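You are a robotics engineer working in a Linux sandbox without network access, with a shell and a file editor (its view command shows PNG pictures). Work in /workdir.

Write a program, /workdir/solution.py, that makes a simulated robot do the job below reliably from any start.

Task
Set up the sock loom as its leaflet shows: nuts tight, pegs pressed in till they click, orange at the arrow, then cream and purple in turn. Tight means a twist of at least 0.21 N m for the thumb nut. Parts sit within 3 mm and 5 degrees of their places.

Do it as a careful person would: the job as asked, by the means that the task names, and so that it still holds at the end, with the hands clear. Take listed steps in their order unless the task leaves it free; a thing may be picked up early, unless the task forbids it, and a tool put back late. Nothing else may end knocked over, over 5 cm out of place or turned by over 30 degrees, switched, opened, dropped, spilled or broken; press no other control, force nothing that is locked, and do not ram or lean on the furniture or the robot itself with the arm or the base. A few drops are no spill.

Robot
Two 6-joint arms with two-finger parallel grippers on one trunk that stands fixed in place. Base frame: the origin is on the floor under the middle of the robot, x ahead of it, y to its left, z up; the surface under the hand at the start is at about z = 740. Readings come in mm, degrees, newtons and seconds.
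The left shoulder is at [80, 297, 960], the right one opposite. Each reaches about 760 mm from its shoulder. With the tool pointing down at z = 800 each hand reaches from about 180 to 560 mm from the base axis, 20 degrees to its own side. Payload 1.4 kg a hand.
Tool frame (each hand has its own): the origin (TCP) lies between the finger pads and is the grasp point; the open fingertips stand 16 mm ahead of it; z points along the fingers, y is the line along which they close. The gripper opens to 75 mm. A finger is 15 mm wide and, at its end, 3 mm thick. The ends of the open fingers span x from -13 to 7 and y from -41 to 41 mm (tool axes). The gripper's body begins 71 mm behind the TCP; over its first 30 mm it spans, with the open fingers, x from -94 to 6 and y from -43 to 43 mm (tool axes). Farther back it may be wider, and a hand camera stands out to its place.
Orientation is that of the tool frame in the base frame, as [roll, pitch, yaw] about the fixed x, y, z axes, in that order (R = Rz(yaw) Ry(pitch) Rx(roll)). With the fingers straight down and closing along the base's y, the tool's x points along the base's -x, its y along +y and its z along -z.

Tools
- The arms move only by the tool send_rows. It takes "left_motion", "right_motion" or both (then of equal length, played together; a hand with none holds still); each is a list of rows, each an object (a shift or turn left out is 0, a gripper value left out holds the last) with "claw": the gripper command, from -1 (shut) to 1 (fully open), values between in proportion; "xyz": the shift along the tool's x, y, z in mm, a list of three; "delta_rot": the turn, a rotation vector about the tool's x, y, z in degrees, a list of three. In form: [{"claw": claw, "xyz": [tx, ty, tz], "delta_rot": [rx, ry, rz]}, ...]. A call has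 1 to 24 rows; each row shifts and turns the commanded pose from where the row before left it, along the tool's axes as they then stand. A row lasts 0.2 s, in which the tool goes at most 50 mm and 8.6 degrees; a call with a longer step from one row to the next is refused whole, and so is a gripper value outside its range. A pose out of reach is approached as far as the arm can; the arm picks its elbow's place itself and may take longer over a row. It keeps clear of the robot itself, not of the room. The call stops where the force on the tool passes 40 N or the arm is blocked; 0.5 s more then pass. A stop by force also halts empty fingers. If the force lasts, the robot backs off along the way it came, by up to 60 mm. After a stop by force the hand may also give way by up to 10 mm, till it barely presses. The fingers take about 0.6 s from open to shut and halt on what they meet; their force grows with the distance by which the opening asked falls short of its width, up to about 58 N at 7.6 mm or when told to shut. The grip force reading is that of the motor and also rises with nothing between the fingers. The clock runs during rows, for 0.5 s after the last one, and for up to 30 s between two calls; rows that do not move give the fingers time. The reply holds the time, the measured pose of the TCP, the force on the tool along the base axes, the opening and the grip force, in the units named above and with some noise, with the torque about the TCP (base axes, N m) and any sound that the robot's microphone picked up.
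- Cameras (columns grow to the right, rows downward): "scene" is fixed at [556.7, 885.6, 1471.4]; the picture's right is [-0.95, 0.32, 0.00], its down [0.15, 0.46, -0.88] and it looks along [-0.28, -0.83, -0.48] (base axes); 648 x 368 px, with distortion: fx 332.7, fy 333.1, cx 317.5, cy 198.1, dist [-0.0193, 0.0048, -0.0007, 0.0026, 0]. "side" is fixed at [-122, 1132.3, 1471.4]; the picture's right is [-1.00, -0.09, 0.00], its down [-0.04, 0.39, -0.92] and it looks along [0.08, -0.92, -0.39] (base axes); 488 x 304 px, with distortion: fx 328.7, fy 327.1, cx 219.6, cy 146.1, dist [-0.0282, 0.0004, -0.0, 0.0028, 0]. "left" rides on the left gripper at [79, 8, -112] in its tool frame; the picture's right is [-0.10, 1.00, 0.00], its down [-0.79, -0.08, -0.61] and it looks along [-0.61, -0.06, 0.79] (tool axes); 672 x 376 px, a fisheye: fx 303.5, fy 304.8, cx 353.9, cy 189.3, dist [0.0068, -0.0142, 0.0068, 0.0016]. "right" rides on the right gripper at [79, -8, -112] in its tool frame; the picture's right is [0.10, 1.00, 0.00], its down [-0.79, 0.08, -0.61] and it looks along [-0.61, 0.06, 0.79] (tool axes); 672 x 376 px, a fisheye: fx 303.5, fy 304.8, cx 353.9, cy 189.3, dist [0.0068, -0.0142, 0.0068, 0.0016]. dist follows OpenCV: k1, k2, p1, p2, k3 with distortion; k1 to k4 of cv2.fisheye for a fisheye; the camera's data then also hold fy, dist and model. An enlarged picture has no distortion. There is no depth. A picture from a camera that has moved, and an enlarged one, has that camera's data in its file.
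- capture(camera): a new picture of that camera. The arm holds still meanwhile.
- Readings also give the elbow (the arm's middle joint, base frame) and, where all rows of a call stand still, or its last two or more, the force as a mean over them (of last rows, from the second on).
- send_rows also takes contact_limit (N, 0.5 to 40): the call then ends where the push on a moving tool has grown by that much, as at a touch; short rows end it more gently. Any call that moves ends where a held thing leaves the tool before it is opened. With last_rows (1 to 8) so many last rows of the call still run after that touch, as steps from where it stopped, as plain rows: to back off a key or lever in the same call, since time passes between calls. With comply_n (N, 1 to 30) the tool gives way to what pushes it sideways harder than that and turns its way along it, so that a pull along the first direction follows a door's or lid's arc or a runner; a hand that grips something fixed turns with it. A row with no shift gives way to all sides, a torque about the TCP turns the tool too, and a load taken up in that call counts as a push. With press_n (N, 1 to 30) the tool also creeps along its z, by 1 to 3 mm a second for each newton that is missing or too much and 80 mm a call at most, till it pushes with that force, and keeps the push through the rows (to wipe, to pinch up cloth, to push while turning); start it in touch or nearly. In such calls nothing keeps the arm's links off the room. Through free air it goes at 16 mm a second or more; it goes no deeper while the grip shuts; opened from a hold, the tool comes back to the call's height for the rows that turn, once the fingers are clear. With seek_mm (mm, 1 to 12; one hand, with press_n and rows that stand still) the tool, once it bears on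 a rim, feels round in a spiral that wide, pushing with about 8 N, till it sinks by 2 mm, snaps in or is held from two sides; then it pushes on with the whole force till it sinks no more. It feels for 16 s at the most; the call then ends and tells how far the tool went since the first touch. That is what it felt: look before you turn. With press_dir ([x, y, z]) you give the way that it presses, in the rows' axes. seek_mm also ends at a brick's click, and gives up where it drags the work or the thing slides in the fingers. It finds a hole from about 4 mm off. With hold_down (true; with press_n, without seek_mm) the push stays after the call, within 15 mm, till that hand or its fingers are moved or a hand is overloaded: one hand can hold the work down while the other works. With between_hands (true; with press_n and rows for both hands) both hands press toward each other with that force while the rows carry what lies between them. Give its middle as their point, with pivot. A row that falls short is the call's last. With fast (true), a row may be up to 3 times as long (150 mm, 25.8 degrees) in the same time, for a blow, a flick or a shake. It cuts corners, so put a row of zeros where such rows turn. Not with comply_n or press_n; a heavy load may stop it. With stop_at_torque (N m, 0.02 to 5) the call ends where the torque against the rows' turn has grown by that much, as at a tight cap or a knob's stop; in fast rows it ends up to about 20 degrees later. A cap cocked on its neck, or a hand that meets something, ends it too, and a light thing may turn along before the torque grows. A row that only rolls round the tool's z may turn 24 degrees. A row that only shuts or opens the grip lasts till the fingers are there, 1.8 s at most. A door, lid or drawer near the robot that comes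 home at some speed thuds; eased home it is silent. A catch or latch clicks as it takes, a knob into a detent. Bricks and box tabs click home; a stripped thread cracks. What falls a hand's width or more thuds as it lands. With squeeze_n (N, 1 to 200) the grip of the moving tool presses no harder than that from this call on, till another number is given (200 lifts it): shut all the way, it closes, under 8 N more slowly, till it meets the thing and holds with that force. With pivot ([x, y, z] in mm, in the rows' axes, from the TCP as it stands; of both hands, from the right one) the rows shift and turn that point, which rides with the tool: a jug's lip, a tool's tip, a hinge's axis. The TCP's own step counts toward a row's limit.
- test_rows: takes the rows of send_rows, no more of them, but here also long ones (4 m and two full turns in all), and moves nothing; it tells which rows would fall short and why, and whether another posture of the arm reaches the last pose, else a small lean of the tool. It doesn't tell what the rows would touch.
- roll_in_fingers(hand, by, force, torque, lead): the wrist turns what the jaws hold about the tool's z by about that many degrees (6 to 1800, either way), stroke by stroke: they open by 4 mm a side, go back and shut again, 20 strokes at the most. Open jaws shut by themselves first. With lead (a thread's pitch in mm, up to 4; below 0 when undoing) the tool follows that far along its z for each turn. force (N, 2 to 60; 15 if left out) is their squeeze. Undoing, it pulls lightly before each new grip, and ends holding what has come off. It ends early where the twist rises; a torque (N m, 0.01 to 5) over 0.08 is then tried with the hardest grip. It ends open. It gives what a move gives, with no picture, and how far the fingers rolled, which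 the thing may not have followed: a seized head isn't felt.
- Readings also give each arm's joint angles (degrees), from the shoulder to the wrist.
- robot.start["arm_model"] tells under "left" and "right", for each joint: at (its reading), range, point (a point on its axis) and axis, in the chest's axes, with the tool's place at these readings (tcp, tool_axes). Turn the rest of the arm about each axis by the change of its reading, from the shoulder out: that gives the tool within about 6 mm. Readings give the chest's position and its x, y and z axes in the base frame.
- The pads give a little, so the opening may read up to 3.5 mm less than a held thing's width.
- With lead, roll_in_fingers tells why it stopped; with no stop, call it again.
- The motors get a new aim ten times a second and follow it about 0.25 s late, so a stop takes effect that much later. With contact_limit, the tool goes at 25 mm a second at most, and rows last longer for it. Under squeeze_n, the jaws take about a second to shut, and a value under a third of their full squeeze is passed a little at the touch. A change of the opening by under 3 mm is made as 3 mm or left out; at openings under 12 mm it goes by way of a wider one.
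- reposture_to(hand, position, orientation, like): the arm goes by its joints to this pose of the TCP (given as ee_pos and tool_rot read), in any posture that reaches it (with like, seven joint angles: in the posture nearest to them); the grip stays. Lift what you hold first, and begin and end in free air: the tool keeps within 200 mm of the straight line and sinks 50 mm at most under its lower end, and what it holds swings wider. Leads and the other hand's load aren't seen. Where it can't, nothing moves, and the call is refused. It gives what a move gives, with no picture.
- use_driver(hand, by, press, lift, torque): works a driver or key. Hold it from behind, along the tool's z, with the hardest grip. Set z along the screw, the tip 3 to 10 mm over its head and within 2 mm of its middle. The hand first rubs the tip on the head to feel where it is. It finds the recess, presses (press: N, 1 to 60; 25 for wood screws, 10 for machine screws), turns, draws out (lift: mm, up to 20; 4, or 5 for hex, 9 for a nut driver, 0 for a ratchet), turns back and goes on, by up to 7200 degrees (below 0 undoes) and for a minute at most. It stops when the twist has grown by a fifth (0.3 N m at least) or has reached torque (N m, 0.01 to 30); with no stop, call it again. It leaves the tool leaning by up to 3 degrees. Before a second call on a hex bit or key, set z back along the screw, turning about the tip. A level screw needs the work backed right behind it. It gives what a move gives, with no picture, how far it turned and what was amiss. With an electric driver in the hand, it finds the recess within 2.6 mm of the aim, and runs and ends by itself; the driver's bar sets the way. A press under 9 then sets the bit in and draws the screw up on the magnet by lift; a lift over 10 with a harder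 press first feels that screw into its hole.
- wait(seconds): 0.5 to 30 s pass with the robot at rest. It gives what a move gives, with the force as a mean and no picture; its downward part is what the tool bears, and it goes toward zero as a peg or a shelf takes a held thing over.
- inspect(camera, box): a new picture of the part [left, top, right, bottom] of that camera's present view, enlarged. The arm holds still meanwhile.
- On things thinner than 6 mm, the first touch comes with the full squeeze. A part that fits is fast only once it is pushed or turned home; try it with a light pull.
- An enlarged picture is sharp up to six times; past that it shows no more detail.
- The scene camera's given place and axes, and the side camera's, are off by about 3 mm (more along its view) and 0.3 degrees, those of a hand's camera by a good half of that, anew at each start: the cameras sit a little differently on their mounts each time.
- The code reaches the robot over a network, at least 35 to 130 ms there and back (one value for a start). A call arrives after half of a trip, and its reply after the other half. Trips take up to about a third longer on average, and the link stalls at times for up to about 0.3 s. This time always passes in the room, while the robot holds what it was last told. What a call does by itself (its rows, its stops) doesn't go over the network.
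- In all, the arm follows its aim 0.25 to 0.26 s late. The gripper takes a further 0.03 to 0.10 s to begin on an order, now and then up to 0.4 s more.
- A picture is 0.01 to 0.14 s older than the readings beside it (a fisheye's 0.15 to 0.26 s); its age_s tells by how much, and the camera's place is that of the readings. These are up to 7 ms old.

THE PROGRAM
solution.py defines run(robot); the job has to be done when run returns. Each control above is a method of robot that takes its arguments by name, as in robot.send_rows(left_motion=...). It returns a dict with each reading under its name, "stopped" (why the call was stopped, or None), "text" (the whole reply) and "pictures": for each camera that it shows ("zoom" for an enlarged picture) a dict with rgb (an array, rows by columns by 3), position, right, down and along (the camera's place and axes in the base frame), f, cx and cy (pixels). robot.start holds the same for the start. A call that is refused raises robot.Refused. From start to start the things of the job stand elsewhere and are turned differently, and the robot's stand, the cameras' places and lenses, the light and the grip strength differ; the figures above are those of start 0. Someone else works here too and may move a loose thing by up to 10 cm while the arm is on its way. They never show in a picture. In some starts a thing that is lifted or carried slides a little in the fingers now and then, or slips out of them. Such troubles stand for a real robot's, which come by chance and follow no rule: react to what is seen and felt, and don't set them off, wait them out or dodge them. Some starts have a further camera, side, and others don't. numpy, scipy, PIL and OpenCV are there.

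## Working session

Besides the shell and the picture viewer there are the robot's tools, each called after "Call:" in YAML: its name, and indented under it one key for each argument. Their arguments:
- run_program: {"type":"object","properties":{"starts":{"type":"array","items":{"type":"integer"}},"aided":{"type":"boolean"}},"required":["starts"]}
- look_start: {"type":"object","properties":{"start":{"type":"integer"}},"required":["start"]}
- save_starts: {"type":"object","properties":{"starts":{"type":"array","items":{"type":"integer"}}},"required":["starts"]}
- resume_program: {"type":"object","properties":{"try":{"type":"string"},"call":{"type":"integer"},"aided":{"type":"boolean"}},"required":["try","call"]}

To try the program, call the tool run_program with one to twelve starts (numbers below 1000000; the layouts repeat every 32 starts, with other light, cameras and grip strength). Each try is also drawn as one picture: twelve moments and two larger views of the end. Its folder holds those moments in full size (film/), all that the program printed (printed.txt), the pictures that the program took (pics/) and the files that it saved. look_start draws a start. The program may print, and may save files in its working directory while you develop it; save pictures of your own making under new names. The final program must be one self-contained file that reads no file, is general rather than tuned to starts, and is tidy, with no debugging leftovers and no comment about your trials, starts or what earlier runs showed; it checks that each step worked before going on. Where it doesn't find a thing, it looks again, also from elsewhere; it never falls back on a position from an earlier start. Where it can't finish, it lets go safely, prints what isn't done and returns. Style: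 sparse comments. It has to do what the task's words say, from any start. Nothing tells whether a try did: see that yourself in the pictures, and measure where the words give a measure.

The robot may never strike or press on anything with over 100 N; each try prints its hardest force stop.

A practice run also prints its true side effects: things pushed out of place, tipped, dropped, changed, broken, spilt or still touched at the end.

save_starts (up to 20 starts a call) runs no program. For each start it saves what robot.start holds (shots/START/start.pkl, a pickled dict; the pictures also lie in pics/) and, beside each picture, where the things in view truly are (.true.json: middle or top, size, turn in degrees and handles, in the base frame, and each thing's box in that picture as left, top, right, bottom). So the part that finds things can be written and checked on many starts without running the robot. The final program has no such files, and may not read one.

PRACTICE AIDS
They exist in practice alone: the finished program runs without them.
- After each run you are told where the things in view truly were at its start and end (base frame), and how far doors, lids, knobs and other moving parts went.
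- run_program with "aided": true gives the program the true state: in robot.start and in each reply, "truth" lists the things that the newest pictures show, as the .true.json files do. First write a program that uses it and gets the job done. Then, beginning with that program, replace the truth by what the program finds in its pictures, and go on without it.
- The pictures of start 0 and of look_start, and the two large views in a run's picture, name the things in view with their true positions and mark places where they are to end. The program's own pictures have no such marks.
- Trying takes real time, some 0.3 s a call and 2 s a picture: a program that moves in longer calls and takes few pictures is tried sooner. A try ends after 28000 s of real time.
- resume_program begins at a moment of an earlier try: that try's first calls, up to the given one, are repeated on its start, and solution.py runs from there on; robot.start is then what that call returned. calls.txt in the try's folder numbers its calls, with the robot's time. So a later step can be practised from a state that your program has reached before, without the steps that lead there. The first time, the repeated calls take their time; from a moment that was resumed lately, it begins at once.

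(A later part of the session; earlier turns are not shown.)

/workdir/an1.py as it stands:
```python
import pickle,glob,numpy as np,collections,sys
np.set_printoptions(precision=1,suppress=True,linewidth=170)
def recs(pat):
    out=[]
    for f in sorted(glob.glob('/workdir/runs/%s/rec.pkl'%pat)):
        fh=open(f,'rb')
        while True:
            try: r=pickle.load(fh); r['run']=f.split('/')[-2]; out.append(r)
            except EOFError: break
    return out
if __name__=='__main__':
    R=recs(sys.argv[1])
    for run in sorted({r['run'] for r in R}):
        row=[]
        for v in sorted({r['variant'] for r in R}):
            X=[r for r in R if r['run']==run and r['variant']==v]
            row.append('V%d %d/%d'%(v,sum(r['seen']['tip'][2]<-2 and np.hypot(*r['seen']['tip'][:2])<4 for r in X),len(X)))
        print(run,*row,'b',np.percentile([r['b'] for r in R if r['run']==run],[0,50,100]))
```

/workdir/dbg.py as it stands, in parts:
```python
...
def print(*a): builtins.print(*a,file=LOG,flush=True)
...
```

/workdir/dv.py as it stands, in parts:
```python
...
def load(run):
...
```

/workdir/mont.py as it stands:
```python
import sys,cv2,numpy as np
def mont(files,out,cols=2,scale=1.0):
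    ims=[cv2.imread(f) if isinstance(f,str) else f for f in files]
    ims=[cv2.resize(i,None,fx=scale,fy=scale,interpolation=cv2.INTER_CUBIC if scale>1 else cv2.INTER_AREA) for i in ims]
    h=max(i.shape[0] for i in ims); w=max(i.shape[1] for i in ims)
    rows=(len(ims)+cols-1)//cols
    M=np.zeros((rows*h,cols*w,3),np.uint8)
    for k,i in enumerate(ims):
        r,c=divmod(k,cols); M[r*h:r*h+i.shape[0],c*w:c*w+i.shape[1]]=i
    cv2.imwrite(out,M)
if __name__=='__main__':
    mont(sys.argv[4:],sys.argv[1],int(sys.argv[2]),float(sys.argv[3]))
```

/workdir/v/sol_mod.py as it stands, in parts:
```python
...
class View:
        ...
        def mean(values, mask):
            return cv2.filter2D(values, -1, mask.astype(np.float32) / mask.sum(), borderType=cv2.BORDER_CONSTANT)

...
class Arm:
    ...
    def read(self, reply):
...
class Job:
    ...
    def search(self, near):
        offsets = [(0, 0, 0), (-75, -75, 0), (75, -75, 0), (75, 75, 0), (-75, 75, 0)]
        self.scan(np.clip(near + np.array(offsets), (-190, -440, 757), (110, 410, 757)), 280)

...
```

```bash
cd /workdir && cat > an2.py <<'E'
import re,sys
for s in sys.argv[2:]:
    print('==',s); line=''; last=''
    for l in open('/workdir/runs/%s_start%s/log.txt'%(sys.argv[1],s)):
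        if 'PICK' in l or 'CARRY' in l:
            if line: print(line)
            line=' '.join(l.split()[:2])+re.sub(' +',' ',re.search(r'\[.*?\]',l).group(0))
        elif l.startswith('  V'):
            m=re.match(r'  (V\d) \[(.*?)\] b (\S+)',l); seen=re.search(r'seen \[(.*?)\]',l).group(1).split(); dr=re.search(r'dragged \[(.*?)\]',l)
            last='%s(%s)b%s d%s e%s'%(m.group(1),','.join(x.rstrip('.') for x in m.group(2).split()),m.group(3),dr.group(1).split()[2] if dr else '',seen[2])
        elif 'press F' in l:
            w=l.split(); line+=' | '+last+' F%s %s %s'%(w[2],w[4],'SNAP' if w[5]=='True' else 'no'); last='again'
    print(line)
E
python3 an2.py 025 0 32 6 8 12 9 3 37
```

```text
== 0
t46 PICK[ -9. -275. 779.] | V0(-33,0)b14 d-1.4 e-3.7 F16 -10.4 SNAP
t248 PICK[ 19.9 -368.3 758.1] | V0(-33,-60)b7 d-2.5 e-3.7 F16 -9.7 SNAP
t475 PICK[ 79.1 -381.1 757.7] | V0(33,0)b10 d-0.8 e-11. F28 -11.2 no | again F28 -11.3 no | V0(-33,60)b10 d-4.9 e-9.8 F28 -11.1 no | again F28 -11.2 no
t754 PICK[ -18.9 -391.5 758.4] | V0(33,0)b7 d-0.3 e-2.8 F16 -9.2 SNAP
t828 PICK[-149.7 -222.2 758. ] | V0(33,-60)b-1 d-3.8 e-3.9 F24 -12.4 SNAP
t905 PICK[-130.5 -357. 758.1]
== 32
t45 PICK[ -9. -275. 779.] | V0(33,0)b19 d-0.6 e-3.3 F16 -9.3 SNAP
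t248 PICK[ 19.9 -368.2 758.1] | V0(33,60)b25 d0.1 e-2.7 F16 -9.4 SNAP
t480 PICK[ 79. -381.1 757.7] | V0(-33,60)b1 d-5.4 e-10.9 F28 -11.2 no | again F28 -11.3 no | V0(33,-60)b1 d-0.3 e-10.8 F28 -11.1 no | again F28 -57.1 no
t773 PICK[ -19.1 -391.5 758.2] | V0(-33,60)b6 d-0.6 e-3.6 F16 -10.8 SNAP
t843 PICK[-131. -356.1 757.6] | V3(-33,-60)b9 d-2.4 e-4.1 F20 -9.9 SNAP
t930 PICK[-149.9 -222.2 757.9] | V0(-33,0)b-7 d-1.7 e-3.9 F16 -9.9 SNAP
== 6
t44 PICK[ -9. -275. 779.] | V0(33,60)b12 d-0.1 e-2. F20 -8.8 SNAP
t248 PICK[-145. -275. 779.] | V0(33,0)b6 d-2.3 e-3.3 F16 -9.5 SNAP
t451 PICK[-149.1 -445.7 747.2] | V0(-33,0)b18 d-2.2 e-4.2 F16 -10.4 SNAP
t660 PICK[ -8.8 -457.7 747. ] | V0(-33,-60)b5 d0.2 e-2.9 F16 -9.6 SNAP
t727 PICK[ 40.7 -392.8 758.1] | V0(33,-60)b30 d-1.6 e-3.2 F16 -9.5 SNAP
t795 CARRY[ 57.6 -244.3 757.9]
t838 PICK[ -49.6 -373.2 758.2] | V0(-33,60)b15 d-0.7 e-3.4 F12 -10.2 SNAP
== 8
t44 PICK[ -77. -275. 779.] | V0(-33,-60)b13 d-4.9 e-10.9 F28 -10.9 no | again F28 -11.1 no | V0(-33,60)b14 d-6. e-10.8 F28 -11.2 no | again F28 -11.3 no
t240 PICK[ -9. -275. 779.] | V0(-33,0)b16 d-0.7 e-2.3 F16 -9.0 SNAP
t364 PICK[-110.8 -235.2 757.7] | V3(-33,-60)b17 d-2.5 e-3.7 F16 -11.1 SNAP
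t592 PICK[-164.5 -400.5 758. ] | V0(33,0)b18 d-3.8 e-4. F12 -10.5 SNAP
t659 PICK[ 73. -353.6 767.1]
t679 PICK[ 49. -238.1 757.9] | V0(33,-60)b21 d-2.1 e-2.9 F28 -8.6 no | again F28 -9.1 no
t832 CARRY[ 119.8 -350.2 757.8]
t874 PICK[-142.5 -214.6 758.3] | V3(33,-60)b19 d-6.8 e-12.4 F28 -21.5 no | again F28 -21.6 no
== 12
t41 PICK[ -77. -275. 779.] | V0(33,-60)b10 d-5.9 e-9.2 F28 -10.5 no | again F28 -10.5 no | V3(-33,60)b10 d-5. e-10.2 F28 -10.3 no | again F28 -0.5 no
t370 PICK[ 18.4 -390.1 758.1] | V0(-33,0)b-27 d-7.6 e-11.4 F28 -35.8 no | again F28 -36.6 no | V0(-33,-60)b-27 d-9.6 e-11.8 F28 -39.2 no | again F28 -41.3 no
t767 PICK[-143.6 163.3 764.2] | V0(33,-60)b6 d-0.8 e-8.7 F28 -10.1 no | again F28 -10.1 no | V0(-33,60)b6 d0.1 e-9.7 F28 -9.8 no | again F28 -0.0 no
== 9
t40 PICK[ -77. -275. 779.] | V0(-33,-60)b24 d-3.4 e-10.7 F28 -11.0 no | again F28 -11.0 no | V0(-33,0)b27 d-1.3 e-10.8 F28 -11.1 no | again F28 -11.1 no
t222 PICK[-145. -275. 779.] | V0(-33,-60)b20 d-2.7 e-2.8 F28 -3.6 no
t385 PICK[ -43. -320. 779.] | V3(-33,-60)b20 d-23.6 e-8.7 F28 -10.6 no | again F28 -10.8 no
t566 PICK[-155. -153.1 758.3] | V0(-33,-60)b21 d-2.5 e-4.5 F12 -11.5 SNAP
t636 PICK[-130.7 -110.8 758. ] | V0(-33,60)b31 d-2.1 e-3.8 F12 -10.1 SNAP
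t706 PICK[ -26.4 -385.2 758. ] | V0(33,-60)b43 d-2. e-2.3 F16 -10.8 SNAP
t779 PICK[ 124.2 -346.5 758. ]
t814 CARRY[ 30.7 -236.2 758. ]
t855 PICK[-150.2 -163.5 758. ] | V3(33,0)b40 d0.4 e-4.6 F8 -10.1 SNAP
t945 PICK[ 124.4 -345.6 757.8]
== 3
t49 PICK[ -77. -275. 779.]
t503 PICK[ 25. -320. 779.] | V0(-33,-60)b43 d0.8 e-2.8 F16 -9.1 SNAP
t735 PICK[-143.9 -40.8 757.7]
t775 PICK[-151. -46.2 757.9]
t956 PICK[-128.5 135.8 761.3]
== 37
t50 PICK[ -77. -275. 779.] | V0(-33,-60)b9 d-1. e-10.5 F28 -10.8 no | again F28 -0.8 no | V0(-33,0)b9 d-5.3 e-11. F28 -11.0 no | again F28 -11.1 no
t231 PICK[ -9. -275. 779.] | V0(-33,-60)b16 d0.1 e-2.6 F12 -8.7 SNAP
t365 PICK[ -44.7 -401.3 757.9]
t803 PICK[-100.5 111.5 757.8]
t833 PICK[ 47.9 -419.6 751.9]
```

```bash
cd /workdir
python3 - <<'E'
import json,glob
f=sorted(glob.glob('/workdir/shots/0/pics/*scene*true.json'))[0]
d=json.load(open(f)); d=d if isinstance(d,list) else d.get('things',d)
for t in d[4:16:1]: print({k:v for k,v in t.items() if k in('name','size')},end=' ')
E
echo; short(){ sed -e 's/  */ /g' -e 's/; the commanded pose.*//' | cut -c1-165; }; echo ==12; grep -A12 '^t370' runs/025_start12/log.txt | short; echo ==9; grep -B7 -A3 'Trouble.*126' runs/025_start9/log.txt | short; echo ==8; grep -B4 -A2 'Trouble.*left the tool' runs/025_start8/log.txt | short
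```

```text
{'name': 'loom peg', 'size': [15.0, 15.0, 52.0]} {'name': 'loom peg', 'size': [15.0, 15.0, 52.0]} {'name': 'loom peg', 'size': [15.0, 15.0, 52.0]} {'name': 'loom peg', 'size': [15.0, 15.0, 52.0]} {'name': 'loom peg', 'size': [15.0, 15.0, 52.0]} {'name': 'loom peg', 'size': [15.0, 15.0, 52.0]} {'name': 'loom peg', 'size': [15.0, 15.0, 52.0]} {'name': 'loom peg', 'size': [15.0, 15.0, 52.0]} {'name': 'loom peg', 'size': [15.0, 15.0, 52.0]} {'name': 'loom peg', 'size': [15.0, 15.0, 52.0]} {'name': 'loom peg', 'size': [15.0, 15.0, 52.0]} {'name': 'loom peg', 'size': [15.0, 15.0, 52.0]} 
==12
t370 PICK right cream [ 18.4 -390.1 758.1] h-27 e1 s0.82 yaw -27 lean 29 side 0 open 27 tw 0 cost 6.8 head v51
 got w 13.5 p [ 0.2 -0.9 12.6] b -60.1 side 0.0 
 swipe to 10.0 from -60
 wall [ -45. -268.4 809.6] yaw -90 lean -15 side 0 gain 67 n 15
 measure 0.77 p [ 0.4 -0.9 12.6] b -35.8 side 4.9 v53
 swipe to 10.0 from -36
 wall [ -45. -258. 812.7] yaw -90 lean 0 side 0 gain 46 n 11
 measure 0.88 p [ 0.8 -0. 12.7] b -36.4 side 3.3 v55
 swipe to 10.0 from -36
 wall [ -45.9 -258.4 812.8] yaw -90 lean 0 side 0 gain 46 n 11
 measure 0.86 p [-0.2 0. 11.8] b -28.1 side 2.9 v57
 swipe to 10.0 from -28
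 wall [ -45.9 -253.1 812.4] yaw -90 lean 5 side 0 gain 38 n 9
==9
 V2 [-33. -30.] b 20 hover [-0.9 0.1 -0.6] landed [-3.6 0.3 -3.2] dragged [ 0.5 -2.2 -4.2] end [ 0.9 -1.3 -3.4] seen [ 0.1 0. -2.8] 
 measure 0.53 p [-0.8 0.2 8.4] b 20.4 side 2.8 v49
 V0 [-33. -60.] b 20 hover [2.4 0. 2.3] landed [-0.9 -2.1 -1.9] dragged [-1.1 -1.5 -2.7] end [-2.8 -1.4 -2.7] seen [-2.3 -1.7 -2.8] 
 press F 28 depth -3.6 False FAIL
 NOSNAP pulled [-5.1 -3.4 -3.4] [-5.5 -2.1 -1.8] 
 back in [-5.8 -2.4 -3.4] [2.7 1.5 6.6] 
 ! t364 stops so far: 1, the hardest at 126 N stopped in row 3 (right hand): the force on the tool passed its limit at 126 N (the readings are from after the stop)
Trouble: stopped in row 3 (right hand): the force on the tool passed its limit at 126 N (the readings are from after the stop)
 recover t364 [-85.5 -81.4 769.3] w 13.2 v52
 ! t365 stops so far: 1, the hardest at 126 N
 ! t367 stops so far: 1, the hardest at 126 N
==8
 back in [-0.4 -1.3 -6.9] [ 9.3 1. -1.8] 
Trouble: no go
 recover t799 [ 29.1 -62.5 827.5] w 12.9 v104
 ! t817 stopped in row 13 (right hand): the held thing left the tool
Trouble: stopped in row 13 (right hand): the held thing left the tool
 recover t817 [-178.7 17. 798.2] w 11.3 v105
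 ! t819 stopped in row 6 (right hand): the held thing left the tool
Trouble: stopped in row 6 (right hand): the held thing left the tool
 recover t819 [-181.3 19.7 821.7] w 0.0 v105
 ! t820 heard: thud, thud
```

```bash
cd /workdir; short(){ sed -e 's/  */ /g' -e 's/; the commanded pose.*//' | cut -c1-150; }; echo ==9; grep -B16 'Trouble.*126' runs/025_start9/log.txt | head -9 | short; python3 dv.py 025_start9 4 0.4 45t 47t 49t 51t; cp v/a.png v/b1.png; python3 dv.py 025_start12 4 0.4 52t 53t 55t 57t; python3 -c "
import cv2,numpy as np
a=cv2.imread('v/b1.png');b=cv2.imread('v/a.png');w=max(a.shape[1],b.shape[1]);p=lambda x:np.pad(x,((0,0),(0,w-x.shape[1]),(0,0)));cv2.imwrite('v/a.png',np.vstack([p(a),p(b)]))"
```

```text
==9
 got w 13.9 p [0.8 1.3 9.4] b 20.1 side 0.0 
 measure 0.96 p [0. 0.3 9. ] b 20.5 side 2.1 v37
 V1 [-33. -30.] b 20 hover [3.5 0.1 4.4] landed [ 1.9 -0.5 -0.9] dragged [-6.3 -0.3 -1.4] end [-2.1 0. -3.6] seen [-5. 0.8 -1.4] 
 measure 0.95 p [-0.5 0.2 8.6] b 20.0 side 2.5 v40
 V0 [-33. -30.] b 20 hover [ 0.9 -0.3 2.2] landed [ 5.2 -0.8 4.2] dragged [ 0.1 -0.9 -0.7] end [-0.2 -0.7 -2.7] seen [-2.2 -0.9 -1.5] 
 measure 0.94 p [-0.8 0.2 8.4] b 20.4 side 2.8 v43
 V3 [-33. -30.] b 20 hover [ 1.2 -0.2 3.6] landed [1.6 0.2 2.8] dragged [-4.1 -3. -2.6] end [-7.8 -1. -8.1] seen [-9.9 -0.5 -6.6] 
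 measure 0.47 p [-0.8 0.2 8.4] b 20.4 side 2.8 v46
 ! t328 the right tool went since the first touch: [0.4, 0.0, -0.1]
```

View /workdir/v/a.png

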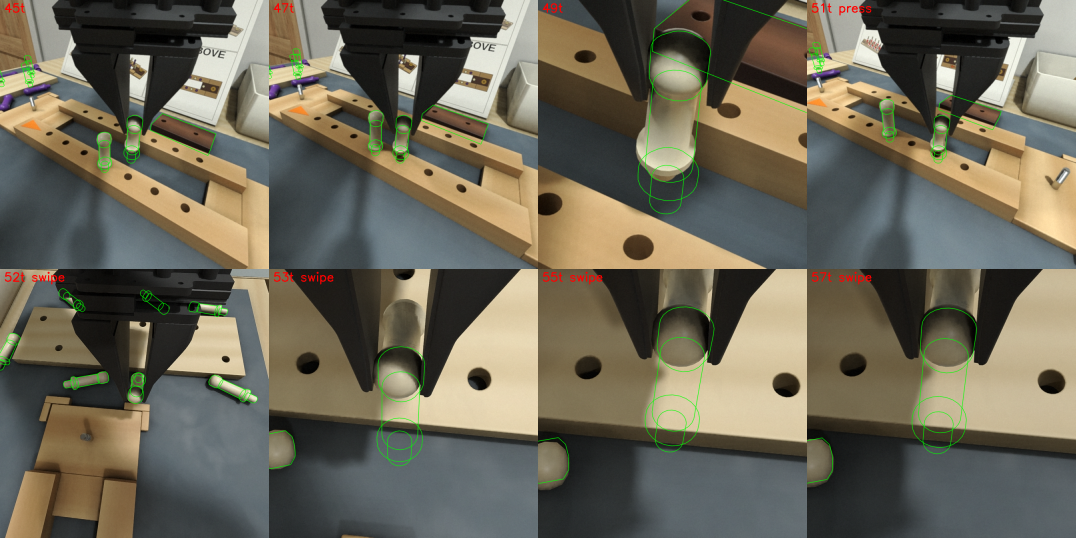

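```bash
cd /workdir
cat > an3.py <<'E'
from an1 import *
import re
R=[r for r in recs('025*') if r['variant']==0 and 'landed' in r]
ok=lambda r:r['seen']['tip'][2]<-2 and np.hypot(*r['seen']['tip'][:2])<4
for lo,hi in ((0,35),(35,45),(45,55),(55,70),(70,90),(90,180)):
    X=[r for r in R if lo<=r['end']['motor'][2]<hi and r['b']>-15]
    if X: print('q2',lo,hi,'%d/%d'%(sum(map(ok,X)),len(X)),'b',np.mean([r['b'] for r in X]).round(),*['%s %s+-%s'%(k[:4],np.mean([r[k]['tip'] for r in X],0),np.std([r[k]['tip'] for r in X],0)) for k in ('hover','landed')])
X=[r for r in R if r['b']>-15]
print('by landed offset'); 
for lo,hi in ((-9,-1),(-1,0),(0,1),(1,2),(2,3),(3,4),(4,9)):
    print('  x',lo,hi,*['%d/%d'%(sum(map(ok,Y)),len(Y)) for a,b in ((0,.6),(.6,1.2),(1.2,9)) for Y in [[r for r in X if lo<=r['landed']['tip'][0]<hi and a<=abs(r['landed']['tip'][1])<b]]])
out={}
for f in glob.glob('runs/025*/log.txt'):
    t=open(f).read()
    for m in re.finditer(r'swipe to (\S+) from (\S+)\n +wall \[(.*?)\] yaw (\S+) lean (\S+) side \S+ gain (\S+).*\n +measure (\S+) .* b (\S+) side',t):
        b0,g,b1=float(m[2]),float(m[6]),float(m[8]); w=list(map(float,m[3].split()))
        out.setdefault(('A' if g>0 else 'B','rail' if abs(w[1])<140 else 'rack'),[]).append('%.0f>%.0f:%+.0f'%(b0,b0+g,b1-b0-g))
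for k,v in out.items(): print(k,*v)
E
python3 an3.py
```

```text
q2 35 45 2/4 b 13.0 hove [-3.5  1.4  0.3]+-[8.8 2.9 3.4] land [-2.8  1.6 -0.8]+-[9.3 3.1 3.7]
q2 45 55 9/15 b 21.0 hove [ 2.5 -0.   3.3]+-[0.8 0.1 1.1] land [ 2.  -0.3 -0.3]+-[1.7 1.1 1.2]
q2 55 70 7/16 b 15.0 hove [1.2 0.1 2.4]+-[2.7 0.5 1.6] land [ 1.4  0.2 -0.3]+-[2.7 1.  1.3]
q2 70 90 26/27 b 13.0 hove [ 1.8 -0.1  2.9]+-[0.7 0.3 0.8] land [ 2.2  0.2 -1. ]+-[1.3 0.7 1.1]
q2 90 180 22/29 b 15.0 hove [ 2.1 -0.   3.2]+-[0.5 0.3 1.2] land [ 1.9  0.  -1.9]+-[1.2 0.6 1.4]
by landed offset
  x -9 -1 0/0 0/0 0/1
  x -1 0 1/2 0/1 1/1
  x 0 1 7/11 4/4 1/1
  x 1 2 16/17 6/8 2/4
  x 2 3 10/12 4/6 1/5
  x 3 4 5/6 0/2 2/2
  x 4 9 3/3 3/4 0/0
('A', 'rack') -60>7:-43 -36>10:-46 -36>10:-38 -28>10:-38 -65>2:-37 -35>20:+1 -60>7:+4 -60>7:-5 -60>7:-1 -70>-3:-4 -60>7:-2 -59>7:-2 5>25:-0 -60>7:-2 -60>7:-1 -60>7:-1 -65>2:-3 -70>2:+2
('A', 'rail') -59>7:-2
('B', 'rack') 80>13:-4 80>20:-2 80>20:-1 75>10:-1 80>13:+0 95>28:+2 80>13:+1 75>10:-6
```

```bash
cd /workdir; short(){ sed -e 's/  */ /g' -e 's/; the commanded pose.*//' -e 's/dragged \[[^]]*\] //' -e 's/end \[[^]]*\] //' | cut -c1-130; }; echo ==3; grep -v '^ *!' runs/025_start3/log.txt | sed -n '2,16p' | short; echo ==0; grep -B4 -A1 'fell short' runs/025_start0/log.txt | short;  echo ==37; grep -B3 -A3 -m1 'do not get down' runs/025_start37/log.txt | short; echo ==8; grep -A8 '^t874' runs/025_start8/log.txt | short; grep -A1 'Trouble\|laid' runs/025_start8/log.txt | tail -8 | short; grep -h '^ *!' runs/025*/log.txt | sed -e 's/t[0-9]* //' -e 's/[-0-9.]\+/N/g' | cut -c1-150 | sort | uniq -c | sort -rn | head -12
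```

```text
==3
t49 PICK right cream STAND [ -77. -275. 779.] h-180 e90 s0.59 yaw -120 lean 10 side 0 open 23 tw 0 cost 0.0 head v12
 got w 13.9 p [ 0.2 0.1 11.1] b 9.5 side 0.1 
 measure 0.99 p [ 0.7 0.1 11.5] b 9.4 side -1.4 v14
 V3 [ 33. -90.] b 9 hover [1.8 0.1 2.2] landed [ 2.5 -0.8 -1. ] seen [ 0.4 0.7 -11.1] 
 measure 0.98 p [ 0.4 0.2 11.3] b 9.2 side -2.4 v17
 V2 [ 33. -90.] b 9 hover [0.2 0.6 1.8] landed [ 0.1 -0.3 1.5] seen [ 8. -0.5 -0.8] 
 measure 0.98 p [ 0.3 0.2 11.1] b 13.4 side -2.9 v20
 V0 [ 33. -90.] b 13 hover [ 1.9 -0.2 5.5] landed [-0.4 0.3 -0. ] seen [-1.2 0.6 -0.6] 
 measure 0.98 p [ 0.2 0.3 11.1] b 17.6 side -3.2 v23
 V1 [ 33. -90.] b 18 hover [ 2.5 -1.3 0.7] landed [ 2.2 -1.5 0.4] seen [ 2.3 -0.9 -0.7] 
 measure 0.98 p [-0.1 0.3 10.9] b 27.9 side -3.7 v26
 V0 [-33. 30.] b 28 hover [2.8 0. 1.6] landed [ 3.2 0. -1.2] seen [ -1.1 0.3 -10. ] 
 measure 0.98 p [ 0. 0.3 11. ] b 25.3 side -4.2 v29
 V1 [-33. 30.] b 25 hover [ 3.1 -0.2 3.4] landed [ 5.4 0.1 -0.2] seen [ 3.5 0.3 -1.1] 
 measure 0.68 p [ 0. 0.3 11. ] b 25.3 side -4.2 v32
==0
 measure 0.94 p [-1.7 0.4 10.9] b 3.9 side -8.3 v121
 measure 0.92 p [-1.9 0.7 10.8] b 4.3 side -8.7 v123
 V0 [33. 60.] b 4 hover [-18.7 6.4 -5.7] landed [-18.6 6.9 -6.2] seen [-12.8 3.7 -10.8] 
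 measure 0.94 p [-2. 0.6 10.7] b 7.9 side -7.8 v126
 V3 [33. 60.] b 8 hover [ 0.3 -0.3 -0.8] landed [ 0.7 -0.5 -0.9] seen [18.4 -2.2 9.2] the arm fell short of its aim
Trouble: the arm fell short of its aim
 recover t1000 [ 52.2 64.9 840.4] w 12.9 v127
Trouble: the arm fell short of its aim
 recover t1004 [ 33. 53.8 846.5] w 12.9 v127
==37
 recover t782 [-50.4 51.4 834.6] w 12.7 v117
 laid yaw 160 lean -22 side 0 [-121.7 120.4 810. ]
t803 PICK right cream [-100.5 111.5 757.8] h-30 e-1 s0.62 yaw 150 lean -11 side -0 open 27 tw 0 cost 8.2 head v119
Trouble: the fingers do not get down
 recover t820 [-116.4 118. 779.5] w 27.6 v120
 ! t826 right hand out of reach, approached as far as the arm can: row 1 (row 1: the arm would meet the other arm; short by 22.0 m
Trouble: the arm fell short of its aim
==8
t874 PICK right cream [-142.5 -214.6 758.3] h-171 e-2 s0.82 yaw 9 lean -12 side -0 open 27 tw 0 cost 7.3 head v111
 got w 13.3 p [-1.8 -0. 11.2] b 80.1 side -0.0 
 swipe to 20.0 from 80
 wall [-109.6 -322.6 805.5] yaw -90 lean 40 side 0 gain -60 n 14
 measure 0.98 p [-1.7 0.3 10.3] b 19.1 side 2.3 v113
 measure 0.90 p [-2.6 0.2 9.7] b 21.0 side 2.4 v115
 V0 [ 33. -60.] b 21 hover [ 1.6 -0. 2.5] landed [ 2. 0.8 -0.2] seen [-10.4 0.7 -14.6] 
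 measure 0.97 p [-1.7 0.2 10.3] b 19.2 side 2.7 v118
 V3 [ 33. -60.] b 19 hover [0.7 0. 1.6] landed [ 1.4 -2.6 0.2] seen [ -5. -1.9 -12.4] 
--
 laid yaw -80 lean 20 side 2 [-142.9 -211.1 812.9]
t874 PICK right cream [-142.5 -214.6 758.3] h-171 e-2 s0.82 yaw 9 lean -12 side -0 open 27 tw 0 cost 7.3 head v111
--
Trouble: no go
 recover t992 [ -1.1 -71.8 836.6] w 12.9 v122
 laid yaw 100 lean -25 side -1 [-175.1 -25.3 807.1]
END t1018 open {'brown': 2, 'brass': 2, 'orange': 1, 'purple': 7, 'cream': 2} tight 0 fails 5 cpu 52 MB 316
    440       ! stops so far: N, the hardest at N N
     30       ! the right tool went since the first touch: [N, N, N]
     20       ! heard: snap
      9       ! the right tool went since the first touch: [N, N, N] stopped in row N (right hand): it sank and bears again, or is held from two sides; the co
      7       ! right hand out of reach, approached as far as the arm can: row N (row N: the arm would meet the other arm; short by N mm and N degrees)
      4       ! heard: snap stops so far: N, the hardest at N N
      3       ! stopped in row N (right hand): the held thing left the tool; the commanded pose is now the measured one
      2       ! stops so far: N, the hardest at N N stopped in row N (right hand): the force on the tool passed its limit at N N (the readings are from after 
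      1       ! the right tool went since the first touch: [N, N, N] stops so far: N, the hardest at N N
      1       ! stops so far: N, the hardest at N N stopped in row N (right hand): the arm was blocked; the commanded pose is now the measured one
      1       ! heard: thud, thud
```

```bash
cd /workdir; python3 dv.py 025_start8 4 0.4 100t 101t 103t 104t 105t 106t 107t 112t; grep -A14 '^t679' runs/025_start8/log.txt | tail -9 | sed -e 's/  */ /g' | cut -c1-160; python3 - <<'E'
from an1 import *
for r in recs('025_start0')[-2:]:
    for k in ('near','hover','landed'): print(k,r[k]['tip'],r[k]['motor'],r[k]['lead'],r[k]['F'])
E
```

```text
 wall [ 2.2 -261.3 810.8] yaw -90 lean 5 side 0 gain 55 n 13
 measure 0.85 p [1.5 0.6 9.7] b 20.7 side -8.4 v98
 measure 0.95 p [1.6 0.6 9.7] b 20.6 side -8.4 v100
 V0 [ 33. -60.] b 21 hover [ 2.6 -0.1 2.6] landed [ 3.7 -0.3 -1.7] dragged [ 2.1 -1.5 -2.1] end [ 1.6 -0.9 -3.6] seen [ 1.8 -0.3 -2.9] 
 press F 28 depth -8.6 False FAIL
 NOSNAP pulled [-1. -1.6 -7. ] [-0.5 0.1 -4.3] 
 back in [-1.4 -1.4 -4.6] [-3.8 0. -3.9] 
 press F 28 depth -9.1 False OK
 NOSNAP pulled [-1.1 -0.6 -5.3] [ 4.1 -0.2 -4.7] 
near [-18.4   8.5  -6. ] [29.8 51.2 65.4 51.2 76.8 -1.4] [-0.8 -2.9  1.2 -4.7  0.2 -1.3] [ 7.7 -0.2  0.1]
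hover [-18.7   6.4  -5.7] [29.4 50.9 65.8 51.  76.5 -2.3] [-1.  -3.1  0.8 -4.5  2.5 -1.2] [ 5.1  1.7 -1.9]
landed [-18.6   6.9  -6.2] [29.4 51.1 65.7 51.  76.7 -1.1] [-0.7 -2.4  1.6 -5.4  2.3  0.2] [6.4 2.2 0.3]
near [ 3.7 -0.5  0.2] [30.2 43.8 77.8 35.5 82.4 11.4] [ 0.4 -2.2  1.6 -1.1  0.7  0.7] [7.7 0.2 0. ]
hover [ 0.3 -0.3 -0.8] [30.4 43.3 78.8 35.1 82.6 11.7] [ 0.2 -2.6  1.6 -0.8  0.4 -0.9] [ 5.3  1.  -1.7]
landed [ 0.7 -0.5 -0.9] [30.4 43.2 79.  34.9 82.4 11.3] [ 0.2 -2.1  1.4 -1.4 -1.2 -0.9] [ 4.9  0.4 -0.6]
```

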